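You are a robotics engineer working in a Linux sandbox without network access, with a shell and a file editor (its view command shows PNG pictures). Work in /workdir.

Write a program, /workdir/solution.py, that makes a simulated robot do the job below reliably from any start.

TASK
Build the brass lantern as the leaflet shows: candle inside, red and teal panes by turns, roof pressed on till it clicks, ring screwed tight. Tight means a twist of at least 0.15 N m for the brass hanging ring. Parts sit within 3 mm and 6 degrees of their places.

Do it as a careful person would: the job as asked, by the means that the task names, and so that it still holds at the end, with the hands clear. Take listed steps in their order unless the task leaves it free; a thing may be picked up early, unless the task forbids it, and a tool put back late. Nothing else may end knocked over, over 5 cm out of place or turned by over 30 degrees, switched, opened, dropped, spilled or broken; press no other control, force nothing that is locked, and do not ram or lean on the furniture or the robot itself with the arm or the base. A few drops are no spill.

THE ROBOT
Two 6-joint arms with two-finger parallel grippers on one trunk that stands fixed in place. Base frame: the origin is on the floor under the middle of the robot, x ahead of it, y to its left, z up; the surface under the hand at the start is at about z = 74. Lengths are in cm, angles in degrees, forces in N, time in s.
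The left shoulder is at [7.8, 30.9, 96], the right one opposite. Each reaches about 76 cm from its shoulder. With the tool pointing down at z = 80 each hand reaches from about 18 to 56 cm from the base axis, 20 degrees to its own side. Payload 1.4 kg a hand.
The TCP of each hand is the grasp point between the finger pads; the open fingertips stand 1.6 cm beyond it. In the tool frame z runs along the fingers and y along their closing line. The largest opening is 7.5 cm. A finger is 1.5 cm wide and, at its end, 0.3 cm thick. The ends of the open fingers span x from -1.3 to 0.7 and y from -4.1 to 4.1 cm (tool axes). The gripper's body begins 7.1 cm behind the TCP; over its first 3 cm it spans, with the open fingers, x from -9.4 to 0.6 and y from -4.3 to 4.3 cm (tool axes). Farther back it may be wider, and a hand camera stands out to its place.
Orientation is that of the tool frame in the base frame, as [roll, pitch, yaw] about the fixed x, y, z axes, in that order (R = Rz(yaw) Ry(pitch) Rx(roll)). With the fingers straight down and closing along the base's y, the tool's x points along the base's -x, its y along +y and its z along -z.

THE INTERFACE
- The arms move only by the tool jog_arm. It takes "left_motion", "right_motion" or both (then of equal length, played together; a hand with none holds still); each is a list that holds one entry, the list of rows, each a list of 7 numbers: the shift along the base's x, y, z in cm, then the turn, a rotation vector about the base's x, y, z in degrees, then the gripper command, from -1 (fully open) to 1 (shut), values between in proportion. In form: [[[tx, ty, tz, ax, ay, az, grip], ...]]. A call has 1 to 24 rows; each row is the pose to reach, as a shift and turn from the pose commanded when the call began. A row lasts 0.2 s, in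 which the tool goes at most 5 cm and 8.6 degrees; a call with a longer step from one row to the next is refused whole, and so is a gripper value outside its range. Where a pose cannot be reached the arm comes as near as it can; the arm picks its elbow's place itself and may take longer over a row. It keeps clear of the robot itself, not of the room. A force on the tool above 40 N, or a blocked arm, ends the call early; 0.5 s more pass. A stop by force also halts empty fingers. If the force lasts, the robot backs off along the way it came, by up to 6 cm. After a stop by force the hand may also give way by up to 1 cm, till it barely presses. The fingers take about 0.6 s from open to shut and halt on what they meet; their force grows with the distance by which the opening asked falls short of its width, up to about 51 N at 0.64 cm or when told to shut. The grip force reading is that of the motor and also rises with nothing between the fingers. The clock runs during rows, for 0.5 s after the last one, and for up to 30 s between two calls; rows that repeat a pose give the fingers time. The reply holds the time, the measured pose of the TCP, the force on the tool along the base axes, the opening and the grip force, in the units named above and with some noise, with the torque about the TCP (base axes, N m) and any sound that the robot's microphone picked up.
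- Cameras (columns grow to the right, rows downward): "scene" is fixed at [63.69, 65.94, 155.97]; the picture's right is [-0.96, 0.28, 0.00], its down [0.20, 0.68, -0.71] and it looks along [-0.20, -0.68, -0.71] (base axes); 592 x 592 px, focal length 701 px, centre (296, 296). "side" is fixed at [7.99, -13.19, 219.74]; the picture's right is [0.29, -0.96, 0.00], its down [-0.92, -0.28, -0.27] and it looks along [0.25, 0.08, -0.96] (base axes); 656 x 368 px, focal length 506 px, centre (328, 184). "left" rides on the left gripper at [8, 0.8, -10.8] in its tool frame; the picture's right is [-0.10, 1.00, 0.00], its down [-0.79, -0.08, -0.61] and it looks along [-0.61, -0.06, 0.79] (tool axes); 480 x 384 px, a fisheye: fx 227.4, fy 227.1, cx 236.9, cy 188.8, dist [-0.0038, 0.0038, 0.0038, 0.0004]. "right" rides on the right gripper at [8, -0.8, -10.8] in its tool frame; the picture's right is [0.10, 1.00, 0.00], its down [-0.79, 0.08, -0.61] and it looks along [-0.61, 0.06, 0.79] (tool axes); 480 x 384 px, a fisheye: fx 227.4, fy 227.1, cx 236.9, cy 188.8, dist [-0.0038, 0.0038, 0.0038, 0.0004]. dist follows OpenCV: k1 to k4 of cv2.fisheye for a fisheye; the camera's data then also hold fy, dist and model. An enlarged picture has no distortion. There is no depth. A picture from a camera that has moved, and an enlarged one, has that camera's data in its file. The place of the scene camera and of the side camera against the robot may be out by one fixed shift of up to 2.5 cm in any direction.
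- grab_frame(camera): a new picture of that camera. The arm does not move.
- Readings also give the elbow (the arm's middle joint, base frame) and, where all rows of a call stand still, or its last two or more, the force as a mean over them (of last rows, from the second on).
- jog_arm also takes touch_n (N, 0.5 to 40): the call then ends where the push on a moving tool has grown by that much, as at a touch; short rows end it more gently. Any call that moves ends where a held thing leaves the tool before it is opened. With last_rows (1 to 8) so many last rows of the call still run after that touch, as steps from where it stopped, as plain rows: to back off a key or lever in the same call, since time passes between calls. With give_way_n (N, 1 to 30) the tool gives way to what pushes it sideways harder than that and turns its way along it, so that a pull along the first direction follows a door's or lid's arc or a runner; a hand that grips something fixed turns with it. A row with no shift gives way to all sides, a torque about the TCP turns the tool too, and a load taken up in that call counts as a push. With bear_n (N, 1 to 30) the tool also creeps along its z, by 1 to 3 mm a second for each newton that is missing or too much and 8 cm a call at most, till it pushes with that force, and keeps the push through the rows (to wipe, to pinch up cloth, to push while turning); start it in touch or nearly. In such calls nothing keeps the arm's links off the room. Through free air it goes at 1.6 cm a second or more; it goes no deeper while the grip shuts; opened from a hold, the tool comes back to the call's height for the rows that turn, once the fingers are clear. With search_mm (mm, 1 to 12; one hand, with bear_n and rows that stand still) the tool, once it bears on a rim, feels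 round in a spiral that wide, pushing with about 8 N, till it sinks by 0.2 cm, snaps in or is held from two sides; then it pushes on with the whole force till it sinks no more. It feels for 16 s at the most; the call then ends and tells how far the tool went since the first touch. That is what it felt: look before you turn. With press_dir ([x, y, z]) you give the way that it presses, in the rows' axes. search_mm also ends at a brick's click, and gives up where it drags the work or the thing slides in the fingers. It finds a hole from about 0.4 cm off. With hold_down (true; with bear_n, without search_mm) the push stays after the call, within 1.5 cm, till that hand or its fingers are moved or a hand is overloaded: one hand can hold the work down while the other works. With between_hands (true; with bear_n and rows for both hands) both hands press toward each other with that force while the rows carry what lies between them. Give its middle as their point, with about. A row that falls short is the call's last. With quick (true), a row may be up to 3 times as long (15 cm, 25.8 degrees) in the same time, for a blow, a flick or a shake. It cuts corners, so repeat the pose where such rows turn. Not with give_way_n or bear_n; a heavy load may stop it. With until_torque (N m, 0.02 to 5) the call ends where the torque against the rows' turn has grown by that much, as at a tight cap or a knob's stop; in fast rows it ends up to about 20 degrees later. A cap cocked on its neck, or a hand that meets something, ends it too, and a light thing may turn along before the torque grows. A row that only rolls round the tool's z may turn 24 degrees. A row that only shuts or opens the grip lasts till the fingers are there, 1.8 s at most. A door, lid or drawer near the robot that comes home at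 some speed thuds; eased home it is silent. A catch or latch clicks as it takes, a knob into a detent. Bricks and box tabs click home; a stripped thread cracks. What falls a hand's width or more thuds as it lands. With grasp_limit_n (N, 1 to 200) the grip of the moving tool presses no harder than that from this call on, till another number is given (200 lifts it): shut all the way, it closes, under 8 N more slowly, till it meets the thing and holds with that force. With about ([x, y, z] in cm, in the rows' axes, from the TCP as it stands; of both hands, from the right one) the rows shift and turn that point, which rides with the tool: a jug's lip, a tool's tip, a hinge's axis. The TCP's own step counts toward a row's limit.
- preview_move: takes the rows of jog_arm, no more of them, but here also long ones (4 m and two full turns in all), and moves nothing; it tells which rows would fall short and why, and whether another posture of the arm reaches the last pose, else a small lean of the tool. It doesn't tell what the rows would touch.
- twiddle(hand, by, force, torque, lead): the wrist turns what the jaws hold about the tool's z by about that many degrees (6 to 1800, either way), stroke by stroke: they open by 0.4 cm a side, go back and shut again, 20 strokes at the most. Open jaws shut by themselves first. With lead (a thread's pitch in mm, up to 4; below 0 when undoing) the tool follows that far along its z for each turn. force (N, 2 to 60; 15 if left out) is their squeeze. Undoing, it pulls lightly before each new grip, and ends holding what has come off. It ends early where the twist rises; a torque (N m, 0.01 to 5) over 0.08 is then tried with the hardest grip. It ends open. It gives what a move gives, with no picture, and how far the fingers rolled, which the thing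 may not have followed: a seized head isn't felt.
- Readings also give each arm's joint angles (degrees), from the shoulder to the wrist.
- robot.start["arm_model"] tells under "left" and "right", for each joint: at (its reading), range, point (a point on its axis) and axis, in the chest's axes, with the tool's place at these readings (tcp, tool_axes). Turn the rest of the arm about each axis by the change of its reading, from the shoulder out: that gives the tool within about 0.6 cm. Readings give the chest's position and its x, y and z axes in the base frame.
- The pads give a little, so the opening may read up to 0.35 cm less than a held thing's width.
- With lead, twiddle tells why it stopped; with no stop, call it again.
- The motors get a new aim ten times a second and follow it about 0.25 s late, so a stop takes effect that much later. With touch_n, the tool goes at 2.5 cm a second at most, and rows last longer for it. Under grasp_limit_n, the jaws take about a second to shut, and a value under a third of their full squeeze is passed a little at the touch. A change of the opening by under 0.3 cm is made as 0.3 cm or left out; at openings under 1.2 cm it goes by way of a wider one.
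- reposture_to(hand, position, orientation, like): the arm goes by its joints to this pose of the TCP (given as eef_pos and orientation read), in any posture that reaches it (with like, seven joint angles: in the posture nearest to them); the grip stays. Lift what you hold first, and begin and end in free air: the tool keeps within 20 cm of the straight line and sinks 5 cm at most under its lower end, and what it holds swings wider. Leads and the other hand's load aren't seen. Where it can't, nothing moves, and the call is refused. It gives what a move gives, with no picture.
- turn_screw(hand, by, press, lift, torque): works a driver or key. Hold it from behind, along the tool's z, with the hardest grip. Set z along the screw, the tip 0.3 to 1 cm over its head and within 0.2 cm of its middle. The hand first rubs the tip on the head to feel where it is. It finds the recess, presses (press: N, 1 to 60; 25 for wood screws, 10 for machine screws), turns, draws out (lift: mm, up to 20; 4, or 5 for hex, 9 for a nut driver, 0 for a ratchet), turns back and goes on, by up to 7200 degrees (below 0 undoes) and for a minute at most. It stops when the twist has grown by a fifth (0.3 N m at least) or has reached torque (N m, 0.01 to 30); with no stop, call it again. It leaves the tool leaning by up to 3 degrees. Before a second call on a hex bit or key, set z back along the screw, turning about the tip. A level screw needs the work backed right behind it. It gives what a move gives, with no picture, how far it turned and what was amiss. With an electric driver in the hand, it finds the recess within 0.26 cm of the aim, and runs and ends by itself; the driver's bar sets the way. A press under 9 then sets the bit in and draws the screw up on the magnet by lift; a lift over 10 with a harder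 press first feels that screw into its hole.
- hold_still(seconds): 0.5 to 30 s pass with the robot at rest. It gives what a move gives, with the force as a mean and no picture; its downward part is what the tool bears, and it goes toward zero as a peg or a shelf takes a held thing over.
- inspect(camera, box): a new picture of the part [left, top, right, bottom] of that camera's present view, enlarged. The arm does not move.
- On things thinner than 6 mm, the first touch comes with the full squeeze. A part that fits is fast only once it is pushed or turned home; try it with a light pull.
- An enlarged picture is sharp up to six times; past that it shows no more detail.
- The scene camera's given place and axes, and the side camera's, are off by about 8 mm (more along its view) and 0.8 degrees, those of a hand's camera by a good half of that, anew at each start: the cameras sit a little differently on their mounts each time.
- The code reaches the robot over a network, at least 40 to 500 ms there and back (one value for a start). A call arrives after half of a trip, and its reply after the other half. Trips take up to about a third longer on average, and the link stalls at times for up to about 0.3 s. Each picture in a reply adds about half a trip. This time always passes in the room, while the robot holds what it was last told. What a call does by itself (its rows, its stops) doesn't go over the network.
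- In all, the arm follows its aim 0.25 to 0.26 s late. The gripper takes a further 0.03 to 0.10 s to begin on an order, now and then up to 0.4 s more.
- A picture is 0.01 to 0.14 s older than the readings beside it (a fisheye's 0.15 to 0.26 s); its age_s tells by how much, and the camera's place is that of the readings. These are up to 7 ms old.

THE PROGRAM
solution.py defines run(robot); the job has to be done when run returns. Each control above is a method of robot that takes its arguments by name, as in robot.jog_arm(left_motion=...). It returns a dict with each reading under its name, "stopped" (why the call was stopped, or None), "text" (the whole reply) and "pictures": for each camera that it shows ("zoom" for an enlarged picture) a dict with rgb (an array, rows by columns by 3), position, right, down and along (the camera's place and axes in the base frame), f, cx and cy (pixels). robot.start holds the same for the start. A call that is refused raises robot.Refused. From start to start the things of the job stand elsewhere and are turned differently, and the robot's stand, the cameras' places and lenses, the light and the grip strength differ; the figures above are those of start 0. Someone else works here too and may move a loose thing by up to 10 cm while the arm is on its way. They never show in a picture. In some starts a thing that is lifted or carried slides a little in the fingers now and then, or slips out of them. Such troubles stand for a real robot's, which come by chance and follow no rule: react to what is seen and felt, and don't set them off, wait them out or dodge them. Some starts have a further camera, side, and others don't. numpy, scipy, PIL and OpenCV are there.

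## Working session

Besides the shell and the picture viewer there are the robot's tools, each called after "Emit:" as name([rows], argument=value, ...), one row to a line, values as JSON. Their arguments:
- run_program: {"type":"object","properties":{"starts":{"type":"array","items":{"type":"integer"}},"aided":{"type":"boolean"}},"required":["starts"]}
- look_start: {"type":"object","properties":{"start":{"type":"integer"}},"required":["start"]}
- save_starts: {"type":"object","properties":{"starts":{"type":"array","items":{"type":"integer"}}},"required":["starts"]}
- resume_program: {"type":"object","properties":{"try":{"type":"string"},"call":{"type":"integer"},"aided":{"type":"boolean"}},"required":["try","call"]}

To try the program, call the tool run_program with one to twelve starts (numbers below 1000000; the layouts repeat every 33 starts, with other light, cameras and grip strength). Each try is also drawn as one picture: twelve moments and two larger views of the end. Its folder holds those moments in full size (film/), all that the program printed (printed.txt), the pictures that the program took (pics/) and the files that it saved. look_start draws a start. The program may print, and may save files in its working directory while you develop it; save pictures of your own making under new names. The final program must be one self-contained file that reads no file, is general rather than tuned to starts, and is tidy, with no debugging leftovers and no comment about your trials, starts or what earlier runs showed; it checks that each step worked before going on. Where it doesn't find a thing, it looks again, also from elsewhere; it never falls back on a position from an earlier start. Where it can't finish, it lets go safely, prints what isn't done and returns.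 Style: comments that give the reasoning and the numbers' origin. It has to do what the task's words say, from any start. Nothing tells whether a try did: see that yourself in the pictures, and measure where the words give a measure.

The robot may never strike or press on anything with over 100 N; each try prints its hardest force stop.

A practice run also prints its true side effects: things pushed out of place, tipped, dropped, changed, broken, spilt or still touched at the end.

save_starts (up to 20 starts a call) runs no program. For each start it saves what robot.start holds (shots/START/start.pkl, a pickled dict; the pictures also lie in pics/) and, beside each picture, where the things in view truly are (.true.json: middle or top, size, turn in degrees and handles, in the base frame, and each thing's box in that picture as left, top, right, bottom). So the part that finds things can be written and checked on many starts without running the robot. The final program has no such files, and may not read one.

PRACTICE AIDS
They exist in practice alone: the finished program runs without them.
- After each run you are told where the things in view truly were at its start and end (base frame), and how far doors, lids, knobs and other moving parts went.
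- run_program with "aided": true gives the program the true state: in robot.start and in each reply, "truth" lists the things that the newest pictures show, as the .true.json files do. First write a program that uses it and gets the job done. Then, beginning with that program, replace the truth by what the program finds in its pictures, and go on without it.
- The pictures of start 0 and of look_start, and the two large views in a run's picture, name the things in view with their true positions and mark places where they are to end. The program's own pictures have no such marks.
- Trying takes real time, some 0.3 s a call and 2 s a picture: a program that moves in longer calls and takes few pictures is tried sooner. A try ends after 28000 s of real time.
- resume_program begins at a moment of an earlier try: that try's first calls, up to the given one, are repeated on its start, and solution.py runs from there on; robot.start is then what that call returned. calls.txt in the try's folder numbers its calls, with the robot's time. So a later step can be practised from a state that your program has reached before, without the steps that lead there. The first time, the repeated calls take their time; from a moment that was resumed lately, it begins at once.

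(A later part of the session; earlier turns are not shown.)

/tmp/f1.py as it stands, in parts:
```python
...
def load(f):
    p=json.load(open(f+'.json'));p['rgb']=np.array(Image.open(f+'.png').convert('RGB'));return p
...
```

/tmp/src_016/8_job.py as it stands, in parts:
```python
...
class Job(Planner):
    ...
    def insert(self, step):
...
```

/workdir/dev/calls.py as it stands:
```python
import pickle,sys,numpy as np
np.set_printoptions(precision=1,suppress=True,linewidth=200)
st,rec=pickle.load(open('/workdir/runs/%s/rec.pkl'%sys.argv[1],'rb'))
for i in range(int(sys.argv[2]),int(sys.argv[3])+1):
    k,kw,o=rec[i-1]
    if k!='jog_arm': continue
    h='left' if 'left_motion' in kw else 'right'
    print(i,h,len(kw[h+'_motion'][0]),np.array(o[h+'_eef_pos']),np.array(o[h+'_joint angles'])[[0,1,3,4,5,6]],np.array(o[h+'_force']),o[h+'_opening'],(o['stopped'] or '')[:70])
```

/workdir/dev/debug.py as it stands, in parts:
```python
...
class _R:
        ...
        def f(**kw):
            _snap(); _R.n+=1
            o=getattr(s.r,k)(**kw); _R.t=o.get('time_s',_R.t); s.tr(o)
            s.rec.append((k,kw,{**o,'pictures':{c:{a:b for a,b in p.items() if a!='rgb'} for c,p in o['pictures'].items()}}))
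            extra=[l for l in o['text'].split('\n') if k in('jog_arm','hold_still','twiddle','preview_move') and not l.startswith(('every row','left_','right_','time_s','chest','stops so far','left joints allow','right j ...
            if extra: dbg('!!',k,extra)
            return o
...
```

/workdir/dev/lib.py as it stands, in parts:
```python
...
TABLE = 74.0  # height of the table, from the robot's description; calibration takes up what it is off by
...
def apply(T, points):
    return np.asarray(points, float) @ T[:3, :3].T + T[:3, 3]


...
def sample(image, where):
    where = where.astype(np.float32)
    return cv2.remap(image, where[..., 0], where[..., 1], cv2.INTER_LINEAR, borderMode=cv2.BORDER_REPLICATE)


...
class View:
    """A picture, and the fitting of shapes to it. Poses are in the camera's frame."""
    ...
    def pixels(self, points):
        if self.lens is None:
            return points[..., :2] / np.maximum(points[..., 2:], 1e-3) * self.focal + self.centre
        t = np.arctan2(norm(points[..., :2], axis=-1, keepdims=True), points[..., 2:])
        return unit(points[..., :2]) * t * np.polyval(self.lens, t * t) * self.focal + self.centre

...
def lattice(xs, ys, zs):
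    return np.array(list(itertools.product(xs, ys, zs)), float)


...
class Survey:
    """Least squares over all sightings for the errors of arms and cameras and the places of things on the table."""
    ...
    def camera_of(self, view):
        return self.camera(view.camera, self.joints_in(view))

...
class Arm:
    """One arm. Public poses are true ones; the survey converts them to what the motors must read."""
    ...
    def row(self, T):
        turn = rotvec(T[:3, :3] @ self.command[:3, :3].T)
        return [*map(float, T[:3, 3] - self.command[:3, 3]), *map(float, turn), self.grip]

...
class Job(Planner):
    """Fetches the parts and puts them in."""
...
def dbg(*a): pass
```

```bash
cd /workdir && sed -n 52,135p runs/016_start10/log.txt | cut -c1-170; ls shots; python3 -c "
import pickle
s,r=pickle.load(open('runs/016_start10/rec.pkl','rb'))
for t in s['truth']: print(t)
" | cut -c1-330
```

```text
[103 142s]   gauge right [-0.1  -0.26 -0.08 -0.15  0.13 -0.13] [0.03 0.03 0.03]
[104 146s]  hover [ 0.06  0.05  0.05  0.06  0.14 -0.17] room 8.49 lag [ 0.23 -0.22 -0.13 -0.18  0.28  0.34]
[105 149s]  lower 1.6 [ 0.06  0.19  1.88  0.22 -0.07 -0.29] [ 0.3 -0.5  0.6]
[107 153s]  lower -0.2 [-0.    0.06  0.08  0.07 -0.27  0.14] [-2.9 -1.7  3. ]
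[111 158s]   seen left frame q 0.86 miss 1.75 [ 39.04  -4.58 -16.56] [-0.06 -0.08  0.44]
[112 158s]    locate left candle 0.77 0.73 [-0.04  0.32  0.08  0.18  0.11 -0.11]
[112 158s] ===== red pane
[112 158s] short [0.]
[112 158s] grip left 40.0 -4.72
[118 170s]    locate left red pane 0.92 0.78 [-0.19 -0.08 -0.12  0.18  0.12 -0.17]
[121 176s] shut 5.32 [-0.08  0.09 -0.02  0.04 -0.21 -0.  ]
[123 178s]    locate left red pane 0.91 0.88 [-0.02  0.13  0.    0.    0.35  0.13]
[127 185s]    locate left red pane 0.89 0.87 [-0.05 -0.12  0.04 -0.08  0.14 -0.02]
[128 185s]    locate left red pane 0.9 0.88 [ 0.01 -0.   -0.   -0.02  0.04  0.02]
[128 185s]    locate left frame 0.91 0.21 [ 0.04  0.06 -0.   -0.02 -0.01  0.03]
[128 185s]   gauge left [-0.06 -0.04 -0.01 -0.    0.05 -0.01] [0.04 0.03 0.04]
[129 185s]    locate right red pane 0.9 0.81 [-0.14  0.15 -0.29 -0.37  0.22 -0.43]
[129 185s]    locate right frame 0.74 0.36 [-0.11 -0.11 -0.3  -0.42  0.16  0.17]
[129 185s]   gauge right [-0.08  0.03  0.02 -0.08 -0.08 -0.68] [0.07 0.1  0.03]
[131 190s]  hover [-0.03 -0.07  0.01 -0.28 -0.13  0.03] room 9.97 lag [ 0.17  0.55 -0.64  0.26  0.43  0.34]
[132 192s]  lower 0 [ 0.08 -0.08  0.13  0.18 -0.1   0.22] [ 0.3 -0.1  0.1]
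[134 196s]  lower 7.5 [-0.06 -0.01  7.55 -0.05  0.17 -0.05] [ 0.6  0.3 -1. ]
[135 198s]  lower 2.5 [-0.01 -0.04  2.62  0.01 -0.03 -0.08] [ 0.  -1.3  0.3]
[139 202s]   seen right frame q 0.79 miss 2.59 [ 39.08  -4.56 -16.5 ] [-0.02 -0.06  0.5 ]
[140 202s]    locate right red pane 0.92 0.18 [ 0.02 -0.08 -0.28 -0.01  0.08  0.04]
[140 202s] ===== red pane
[140 202s] short [0.]
[140 202s] grip left 35.0 -15.4
[144 209s]    locate left red pane 0.92 0.78 [-0.21  0.06 -0.18  0.2   0.17  0.18]
[146 214s] shut 5.34 [ 0.17 -0.11 -0.07  0.27  0.25  0.17]
[148 217s]    locate left red pane 0.91 0.87 [ 0.02 -0.04  0.07  0.06 -0.26 -0.14]
[152 225s]    locate left red pane 0.74 0.87 [-0.04  0.01 -0.04  0.13  0.57  0.06]
[153 225s]    locate left red pane 0.78 0.87 [ 0.02 -0.   -0.02 -0.06 -0.08  0.03]
[153 225s]    locate left frame 0.74 0.62 [ 0.07  0.    0.08 -0.12 -0.1   0.16]
[153 225s]   gauge left [ 0.   -0.05 -0.08 -0.01  0.03 -0.15] [0.03 0.03 0.03]
[154 225s]    locate right red pane 0.85 0.83 [-0.23  0.02 -0.31 -0.26 -0.1   0.24]
[154 225s]    locate right frame 0.78 0.35 [-0.06  0.02 -0.21 -0.21  0.03 -0.02]
[154 225s]   gauge right [-0.16  0.04 -0.09 -0.07 -0.01  0.24] [0.07 0.09 0.07]
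[159 234s]  hover [-0.03 -0.01 -0.03  0.27  0.16 -0.3 ] room 11.13 lag [ 0.07 -0.47 -0.18  0.03  0.21  0.28]
[160 235s]  lower 0 [-0.    0.11  0.36 -0.08 -0.19  0.13] [0.3 0.  0.1]
[162 239s]  lower 7.5 [ 0.01  0.    7.77  0.38 -0.2   0.39] [-0.1  0.1 -0.3]
[163 242s]  lower 2.57 [ 0.04  0.02  2.58 -0.56  0.02 -0.2 ] [0.5 0.9 0.1]
[167 246s]   seen right frame q 0.8 miss 2.09 [ 39.09  -4.55 -16.49] [-0.01 -0.05  0.51]
[168 246s]    locate right red pane 0.92 0.19 [ 0.03  0.04 -0.14  0.07  0.13 -0.08]
[168 246s] ===== red pane
[168 246s] short [0.]
[168 246s] grip left 40.0 -25.1
[172 254s]    locate left red pane 0.9 0.78 [-0.24  0.09 -0.18  0.23 -0.16  0.16]
[176 262s] shut 5.34 [-0.02 -0.02  0.03  0.03  0.03  0.16]
[178 264s]    locate left red pane 0.89 0.87 [ 0.03  0.08  0.02  0.19  0.54 -0.14]
[183 274s]    locate left red pane 0.92 0.87 [-0.03 -0.05 -0.04 -0.01  0.2   0.07]
[184 274s]    locate left red pane 0.92 0.88 [0.01 0.   0.   0.01 0.04 0.01]
[184 274s]    locate left frame 0.86 0.24 [-0.11 -0.2   0.02 -0.    0.02 -0.08]
[184 274s]   gauge left [-0.19  0.11 -0.05  0.02  0.06  0.09] [0.04 0.03 0.03]
[185 274s]    locate right red pane 0.84 0.89 [-0.36  0.05 -0.17  0.05 -0.25  0.12]
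[185 274s]    locate right frame 0.72 0.67 [-0.04 -0.02 -0.15 -0.24  0.04  0.04]
[185 274s]   gauge right [-0.32  0.11 -0.05  0.09 -0.03  0.02] [0.05 0.03 0.04]
[189 282s]  hover [-0.05 -0.04 -0.12 -0.01  0.13 -0.15] room 9.95 lag [ 0.13 -0.02 -0.47 -0.13 -0.13  0.1 ]
[190 284s]  lower 0 [ 0.1   0.24  0.49  0.26 -0.11 -0.04] [0.5 1.1 0.9]
[191 285s]  lower 0 [ 0.03  0.04  0.02  0.2   0.01 -0.03] [-0.7  0.3  0.1]
[193 288s]  lower 7.5 [ 0.02 -0.04  7.5  -0.18  0.1  -0.05] [-5.5  5.2 -2.3]
[194 291s]  lower 2.51 [ 0.03  0.09  2.89 -0.18  0.1   0.05] [-0.5 -0.4 -0.6]
[198 295s]   seen right frame q 0.75 miss 1.75 [ 39.09  -4.54 -16.48] [-0.01 -0.04  0.52]
[199 295s]    locate right red pane 0.92 0.35 [ 0.01 -0.02 -0.08 -0.08 -0.07  0.17]
[199 295s] ===== teal pane
[199 295s] short [0.]
[199 295s] grip left 35.0 -3.79
[204 305s]    locate left teal pane 0.91 0.78 [-0.21  0.05 -0.19  0.19  0.1   0.36]
[207 311s] shut 5.36 [ 0.22  0.14  0.14 -0.15  0.09 -0.12]
[209 314s]    locate left teal pane 0.91 0.88 [ 0.    0.02  0.03 -1.04 -0.18 -0.65]
[214 324s]    locate left teal pane 0.9 0.89 [-0.06  0.   -0.01 -0.01 -0.02 -0.46]
[215 324s]    locate left teal pane 0.91 0.9 [-0.   -0.    0.01 -0.02  0.14  0.03]
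[215 324s]    locate left frame 0.83 0.63 [-0.13 -0.21 -0.04 -0.18 -0.04 -0.23]
[215 324s]   gauge left [-0.17  0.12  0.04 -0.06  0.37  0.21] [0.03 0.03 0.03]
[216 324s]    locate right teal pane 0.91 0.9 [-0.41  0.05 -0.09  0.06  0.13  0.15]
[216 324s]    locate right frame 0.83 0.23 [-0.06 -0.   -0.11 -0.12  0.09  0.02]
[216 324s]   gauge right [-0.38  0.11  0.02  0.15  0.24  0.1 ] [0.06 0.03 0.04]
[218 330s]  hover [-0.03 -0.06 -0.11  0.01 -0.11 -0.16] room 8.97 lag [ 0.24 -0.08  0.26 -0.65 -0.06  0.21]
[219 332s]  lower 0 [ 0.05  0.04  0.05  0.09 -0.14 -0.2 ] [-0.3 -0.2  0.2]
[221 335s]  lower 7.5 [-0.13  0.02  7.5  -0.29  0.27  0.05] [ 2.6 -2.1 -0.2]
[222 338s]  lower 2.8 [-0.09  0.07  3.05 -0.04  0.08  0.11] [ 1.1 -0.1  1.7]
[226 342s]   seen right frame q 0.85 miss 1.6 [ 39.1   -4.53 -16.48] [-0.   -0.03  0.52]
[227 342s]    locate right teal pane 0.92 0.29 [-0.09 -0.52 -0.08 -0.18  0.15 -0.6 ]
[227 342s] ===== teal pane
0
1
10
11
12
13
14
15
16
17
18
19
2
3
4
5
6
7
8
9
{'name': 'brass lantern frame', 'centre': [38.6, -7.0, 79.6], 'size': [16.6, 14.4, 11.3], 'yaw': -52.0, 'tilt': 0, 'foot_top_z': [74.0, 85.3]}
{'name': 'short battery candle', 'centre': [35.7, -25.5, 78.3], 'size': [4.4, 4.4, 8.6], 'yaw': -128.0, 'tilt': 0, 'foot_top_z': [74.0, 82.6]}
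{'name': 'red glass pane', 'centre': [51.6, 29.5, 79.4], 'size': [5.4, 0.3, 9.3], 'yaw': -116.0, 'tilt': 0, 'foot_top_z': [74.8, 84.1]}
{'name': 'teal glass pane', 'centre': [60.6, 25.1, 79.4], 'size': [5.4, 0.3, 9.3], 'yaw': -116.0, 'tilt': 0, 'foot_top_z': [74.8, 84.1]}
{'name': 'red glass pane', 'centre': [48.1, 22.3, 79.4], 'size': [5.4, 0.3, 9.3], 'yaw': -116.0, 'tilt': 0, 'foot_top_z': [74.8, 84.1]}
{'name': 'teal glass pane', 'centre': [57.1, 17.9, 79.4], 'size': [5.4, 0.3, 9.3], 'yaw': -116.0, 'tilt': 0, 'foot_top_z': [74.8, 84.1]}
{'name': 'red glass pane', 'centre': [44.6, 15.1, 79.4], 'size': [5.4, 0.3, 9.3], 'yaw': -116.0, 'tilt': 0, 'foot_top_z': [74.8, 84.1]}
{'name': 'teal glass pane', 'centre': [53.6, 10.7, 79.4], 'size': [5.4, 0.3, 9.3], 'yaw': -116.0, 'tilt': 0, 'foot_top_z': [74.8, 84.1]}
{'name': 'red glass bead', 'centre': [42.1, -53.3, 75.2], 'size': [3.4, 3.2, 2.4], 'yaw': 28.0, 'tilt': 0, 'foot_top_z': [74.0, 76.4]}
{'name': 'brass lantern roof', 'centre': [55.4, -37.5, 79.3], 'size': [15.7, 13.6, 10.7], 'yaw': -72.0, 'tilt': 0, 'foot_top_z': [74.0, 84.7]}
{'name': 'brass hanging ring', 'centre': [35.2, -38.5, 76.6], 'size': [3.9, 2.1, 5.1], 'yaw': -115.0, 'tilt': 0, 'foot_top_z': [74.0, 79.1]}
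{'name': 'green china spoon', 'centre': [48.9, 73.2, 80.3], 'size': [2.3, 0.8, 11.0], 'yaw': -90.0, 'tilt': 2, 'foot_top_z': [74.8, 85.9]}
{'name': 'fox lid', 'centre': [28.0, 77.0, 75.8], 'size': [7.8, 7.8, 3.7], 'yaw': -84.0, 'tilt': 0, 'foot_top_z': [74.0, 77.7]}
{'name': 'bunny lid', 'centre': [39.0, 77.0, 76.2], 'size': [7.8, 7.8, 4.4], 'yaw': -102.0, 'tilt': 0, 'foot_top_z': [74.0, 78.4]}
{'name': 'pane rack', 'centre': [52.6, 20.1, 75.1], 'size': [24.0, 15.0, 2.2], 'yaw': -116.0, 'tilt': 0, 'foot_top_z': [74.0, 76.2]}
{'name': 'orange china spoon', 'centre': [48.9, 78.4, 80.3], 'size': [2.3, 0.8, 11.0], 'yaw': -90.0, 'tilt': 2, 'foot_top_z': [74.8, 85.9]}
```

```bash
cd /workdir && cat src/[1-9]*.py > dev/lib.py && echo "def dbg(*a): pass" >> dev/lib.py && cat runs/016_start10/pics/069_right.json && cat > dev/off.py <<'E'
import sys,pickle,json,glob,os
sys.path.insert(0,'/workdir/dev')
os.system('cd /workdir; cat src/[1-9]*.py > dev/lib.py; echo "\ndef dbg(*a): print(*a) if VERB else None\nVERB=0" >> dev/lib.py')
import lib
from lib import *
np.set_printoptions(precision=2,suppress=True,linewidth=200)
def job(t,n):
    J,S,A=pickle.load(open('/workdir/runs/%s/snap/%d.pkl'%(t,n),'rb'))
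    j=Job.__new__(Job); vars(j).update(J); j.robot=None; j.survey=Survey.__new__(Survey); vars(j.survey).update(S); j.arms={}
    for h in A:
        a=j.arms[h]=Arm.__new__(Arm); vars(a).update(A[h]); a.robot=None; a.survey=j.survey
    return j
def pic(f):
    p=json.load(open(f[:-3]+'json')); p['rgb']=cv2.imread(f)[...,::-1].copy(); return p
E
cat > /tmp/t1.py <<'E'
from off import *
import re
ims=[]
for t in sorted(glob.glob('/workdir/runs/016_*')):
    t=os.path.basename(t)
    n=int(re.search(r'\[(\d+) \d+s\] ===== candle',open('/workdir/runs/%s/log.txt'%t).read()).group(1))
    j=job(t,n)
    xs,ys=np.arange(15,80,.5),np.arange(-60,56,.5)
    pts=lattice(xs,ys,[TABLE]); row=[]
    for cam in ('left','right'):
        fs=[f for f in sorted(glob.glob('/workdir/runs/%s/pics/*_%s.png'%(t,cam))) if int(os.path.basename(f).split('_')[0])>55]
        v=View(cam,pic(fs[0]),j.white[cam])
        px=v.pixels(apply(inv(j.survey.camera_of(v)),pts)).reshape(len(xs),len(ys),2)
        c=sample(v.soft,px)
        plain=(np.ptp(c,axis=2)<0.06*c.mean(2))&(c.mean(2)>55)
        im=np.clip(c,0,255).astype('u1').copy(); im[plain]=(im[plain]*0.6+[0,0,100]).astype('u1')
        d=(np.c_[pts[:,:2],np.ones(len(pts))]@j.table.T).max(1).reshape(plain.shape)
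        im[abs(d)<0.25]=255
        row.append(im[::-1,::-1])
    ims.append(np.hstack(row))
im=np.vstack([np.hstack(ims[i:i+2]) for i in range(0,12,2)])
cv2.imwrite('/tmp/m.png',cv2.resize(im[...,::-1],None,fx=1.7,fy=1.7))
E
PYTHONPATH=dev python3 /tmp/t1.py
```

```text
{"position": [19.97, -30.69, 112.02], "right": [-0.0891, 0.9945, -0.0565], "down": [0.4504, 0.0908, 0.8882], "along": [0.8884, 0.0537, -0.4559], "f": 227.4, "cx": 236.9, "cy": 188.8, "fy": 227.1, "dist": [-0.0038, 0.0038, 0.0038, 0.0004], "model": "fisheye", "age_s": 0.183}Traceback (most recent call last):
  File "/tmp/t1.py", line 1, in <module>
    from off import *
  File "/workdir/dev/off.py", line 4, in <module>
    import lib
  File "/workdir/dev/lib.py", line 11, in <module>
    import cv2
ModuleNotFoundError: No module named 'cv2'
```

View /tmp/m.png

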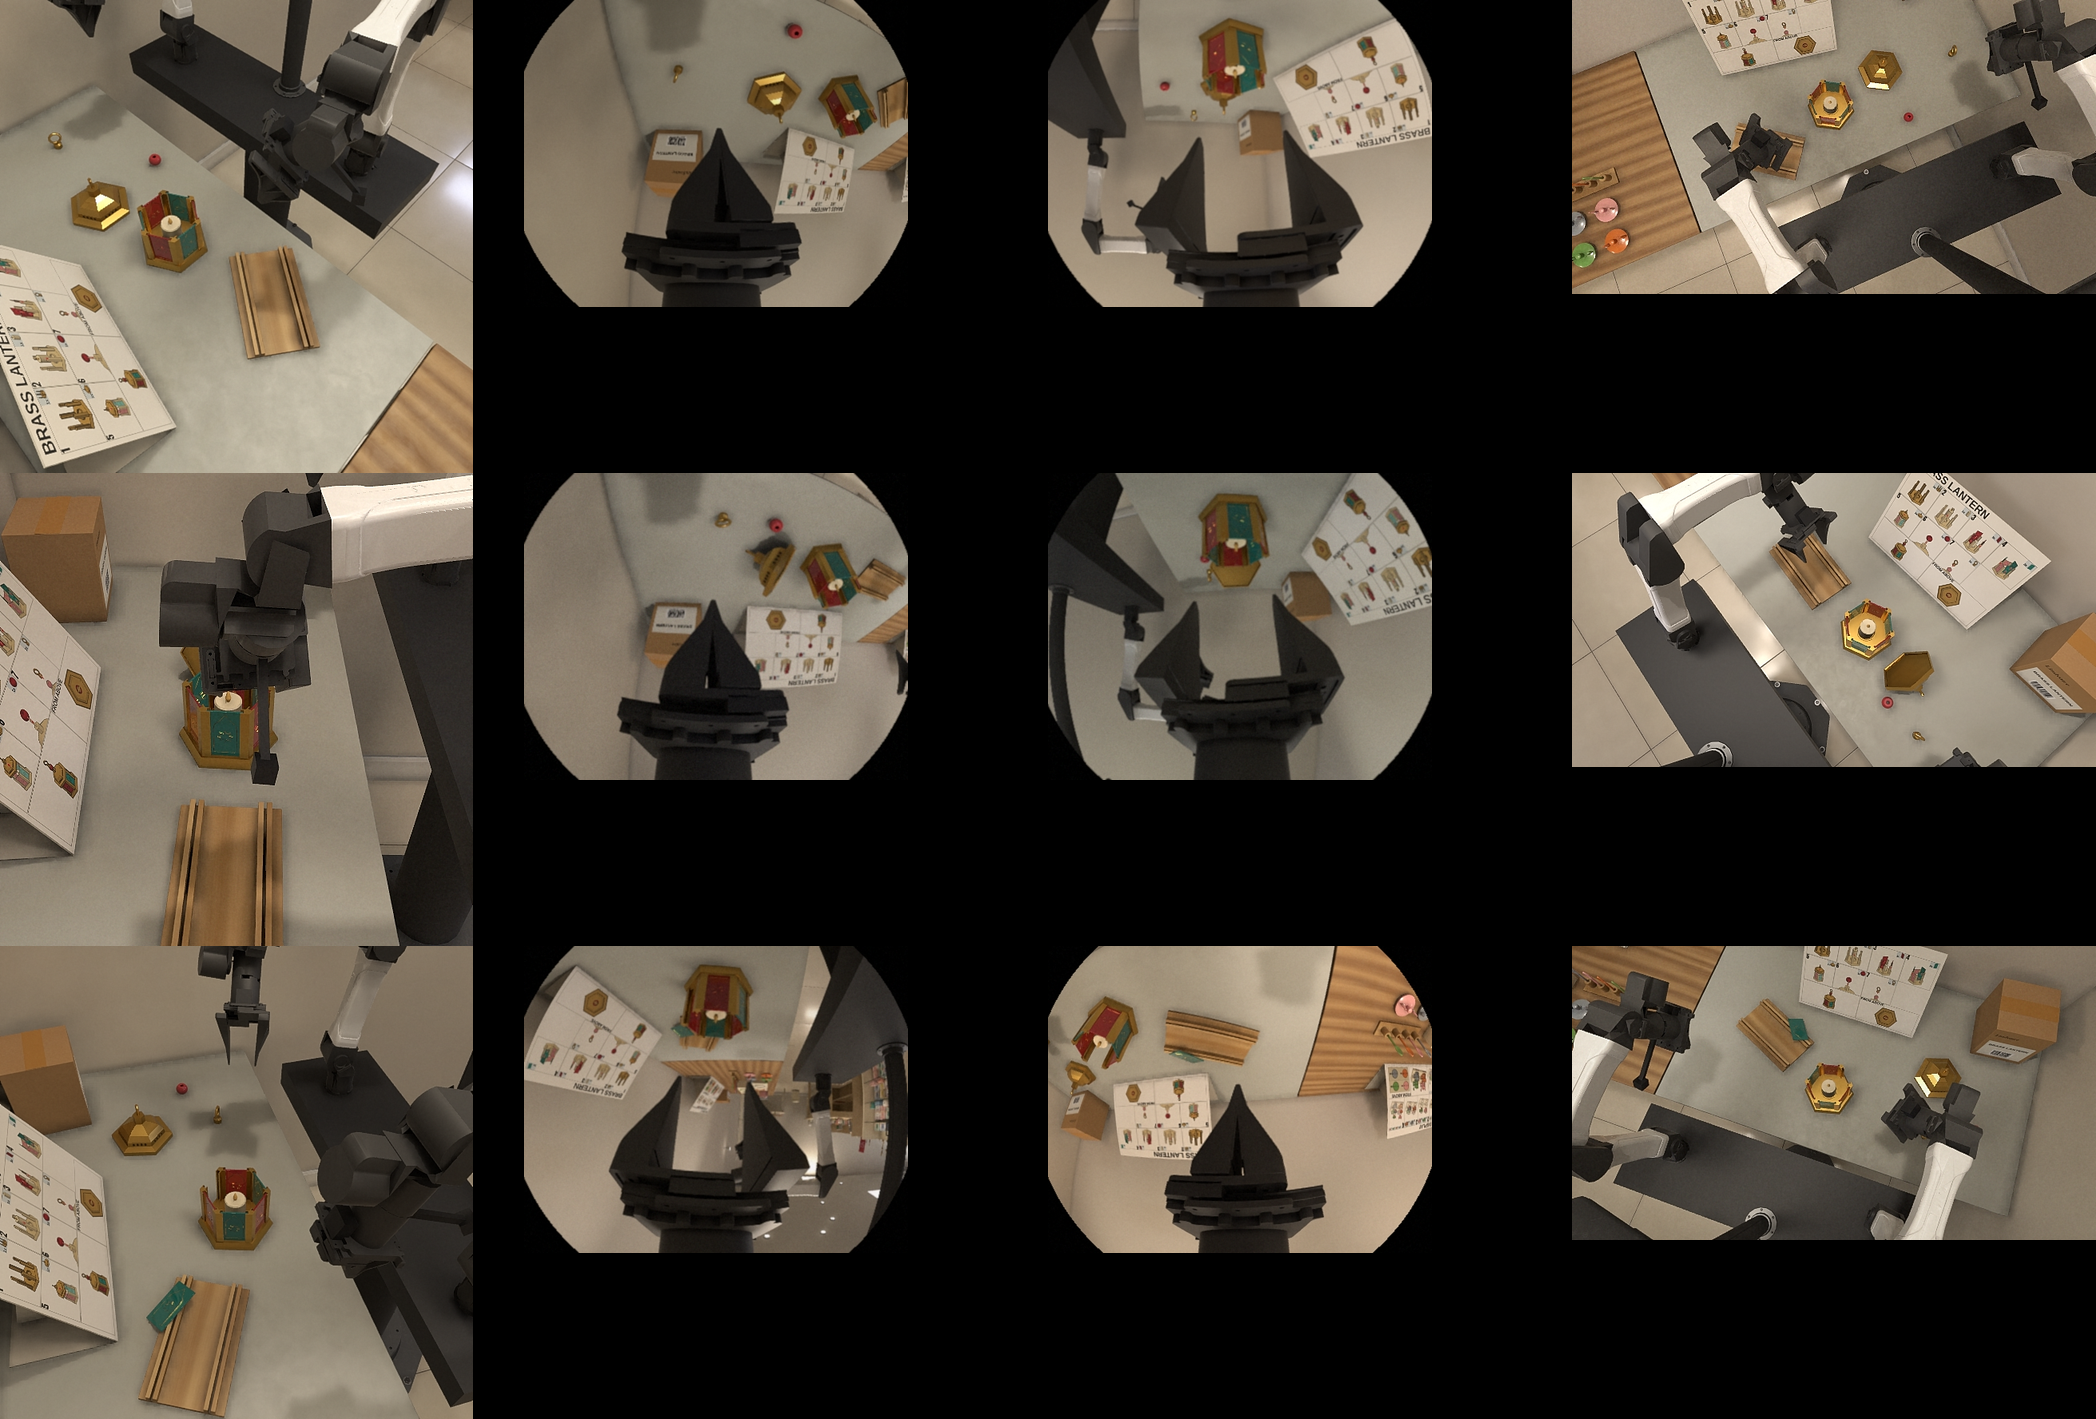

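```bash
cd /workdir && cat > py.sh <<'E'
#!/bin/bash
PYTHONPATH=$PYTHONPATH:/workdir/dev exec python3 "$@"
E
chmod +x py.sh; ./py.sh /tmp/t1.py
```

```text
(no output)
```

View /tmp/m.png

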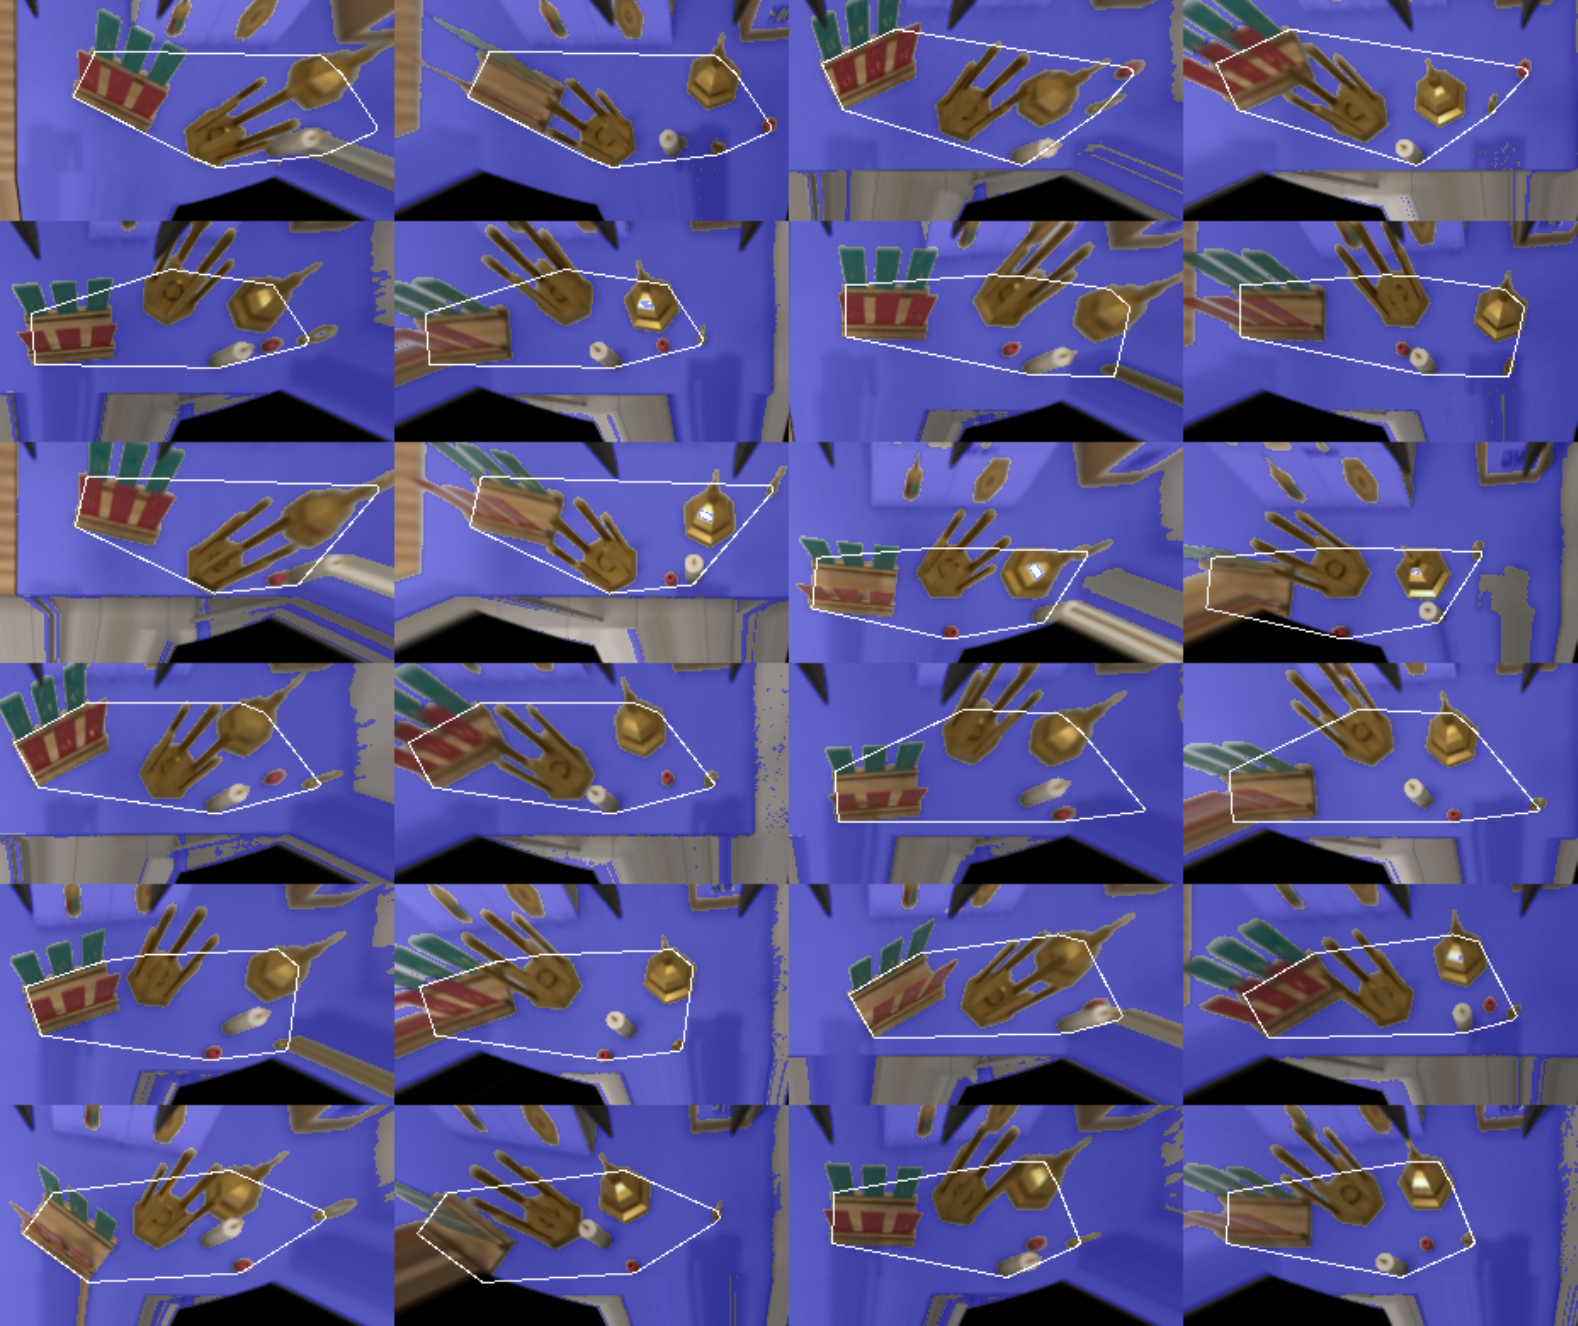

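```bash
cd /workdir && python3 dev/calls.py 016_start10 262 268 | cut -c1-260; python3 dev/calls.py 016_start7 320 327 | cut -c1-260; grep -B12 UNCONF runs/016_start3/log.txt | cut -c1-160
```

```text
263 left 3 [60.  25.5 87.2] [  2.2  47.   65.4  38.7  76.4 -20.3] [ 0.  -0.5 -1.1] 5.32 
265 left 24 [58.8 16.4 90.4] [ 13.5  45.9  60.1  44.1  82.6 -16.9] [-1.6  0.  -1.1] 0.42 stopped in row 8 (left hand): the held thing left the tool; the comman
267 left 23 [ 31.7  29.8 104.9] [ 0.  -9.4 97.2 72.9 89.2 -1. ] [ 0.6 -0.5  0. ] 0.0 
320 right 8 [ 55.4 -15.8  83.5] [ 14.9  44.6  77.2  31.8  83.1 -13. ] [ 4.5  0.6 -0.3] 2.52 
322 right 4 [ 55.4 -15.9  85.5] [ 14.8  43.1  75.3  35.   83.2 -13. ] [ 1.1  0.6 -2.7] 2.52 
324 right 20 [51.1 -3.6 96.5] [ 29.1  46.   44.8  63.3  82.1 -15.6] [ 0.  -0.7 -0.4] 0.0 stopped in row 12 (right hand): the held thing left the tool; the comm
326 right 21 [ 32.3 -29.8 105. ] [  0.4 -10.4  98.1  70.5  89.7  -0.8] [1.2 0.8 1. ] 0.0 
[502 741s]   FALSE sight right frame
[503 741s]   seen left frame q 0.82 miss 2.77 [52.76  1.46 13.37] [-0.64 -0.04  0.37]
[504 741s]   seen scene rack q 0.77 miss 1.73 [41.32 29.55  4.27] [-0.48 -0.45  0.27]
[504 741s] screw left 65.0 66
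[511 757s]   seen right frame q 0.82 miss 2.67 [52.68  1.3  13.31] [-0.72 -0.2   0.31]
[514 762s]    locate left ring 0.87 1.0 [ 0.22 -0.11 -0.21 -0.16 -0.15  4.85]
[516 766s] stroke 66 45.46 2.59 [0.06 0.02 0.37] [-1.9  1.7 -0.6]
[517 768s]  tighten 1 [-0.09 -0.04  0.42] [-0.9 -2.3  2.1] 2.58 -0.77 0.1
[521 772s]   seen right frame q 0.83 miss 1.96 [52.66  1.37 10.66] [-0.64 -0.33 -0.34]
[522 772s]    locate right ring 0.26 0.94 [ 0.04  0.02 -0.07  0.07  0.08 -0.05]
[523 772s]    locate left ring 0.34 0.92 [ 0.06  0.13 -0.02  0.06  0.1   0.52]
[524 772s]    locate scene ring 0.29 1.0 [ 0.13  0.08  0.19  0.23 -0.03 -0.06]
[524 772s] UNCONFIRMED
```

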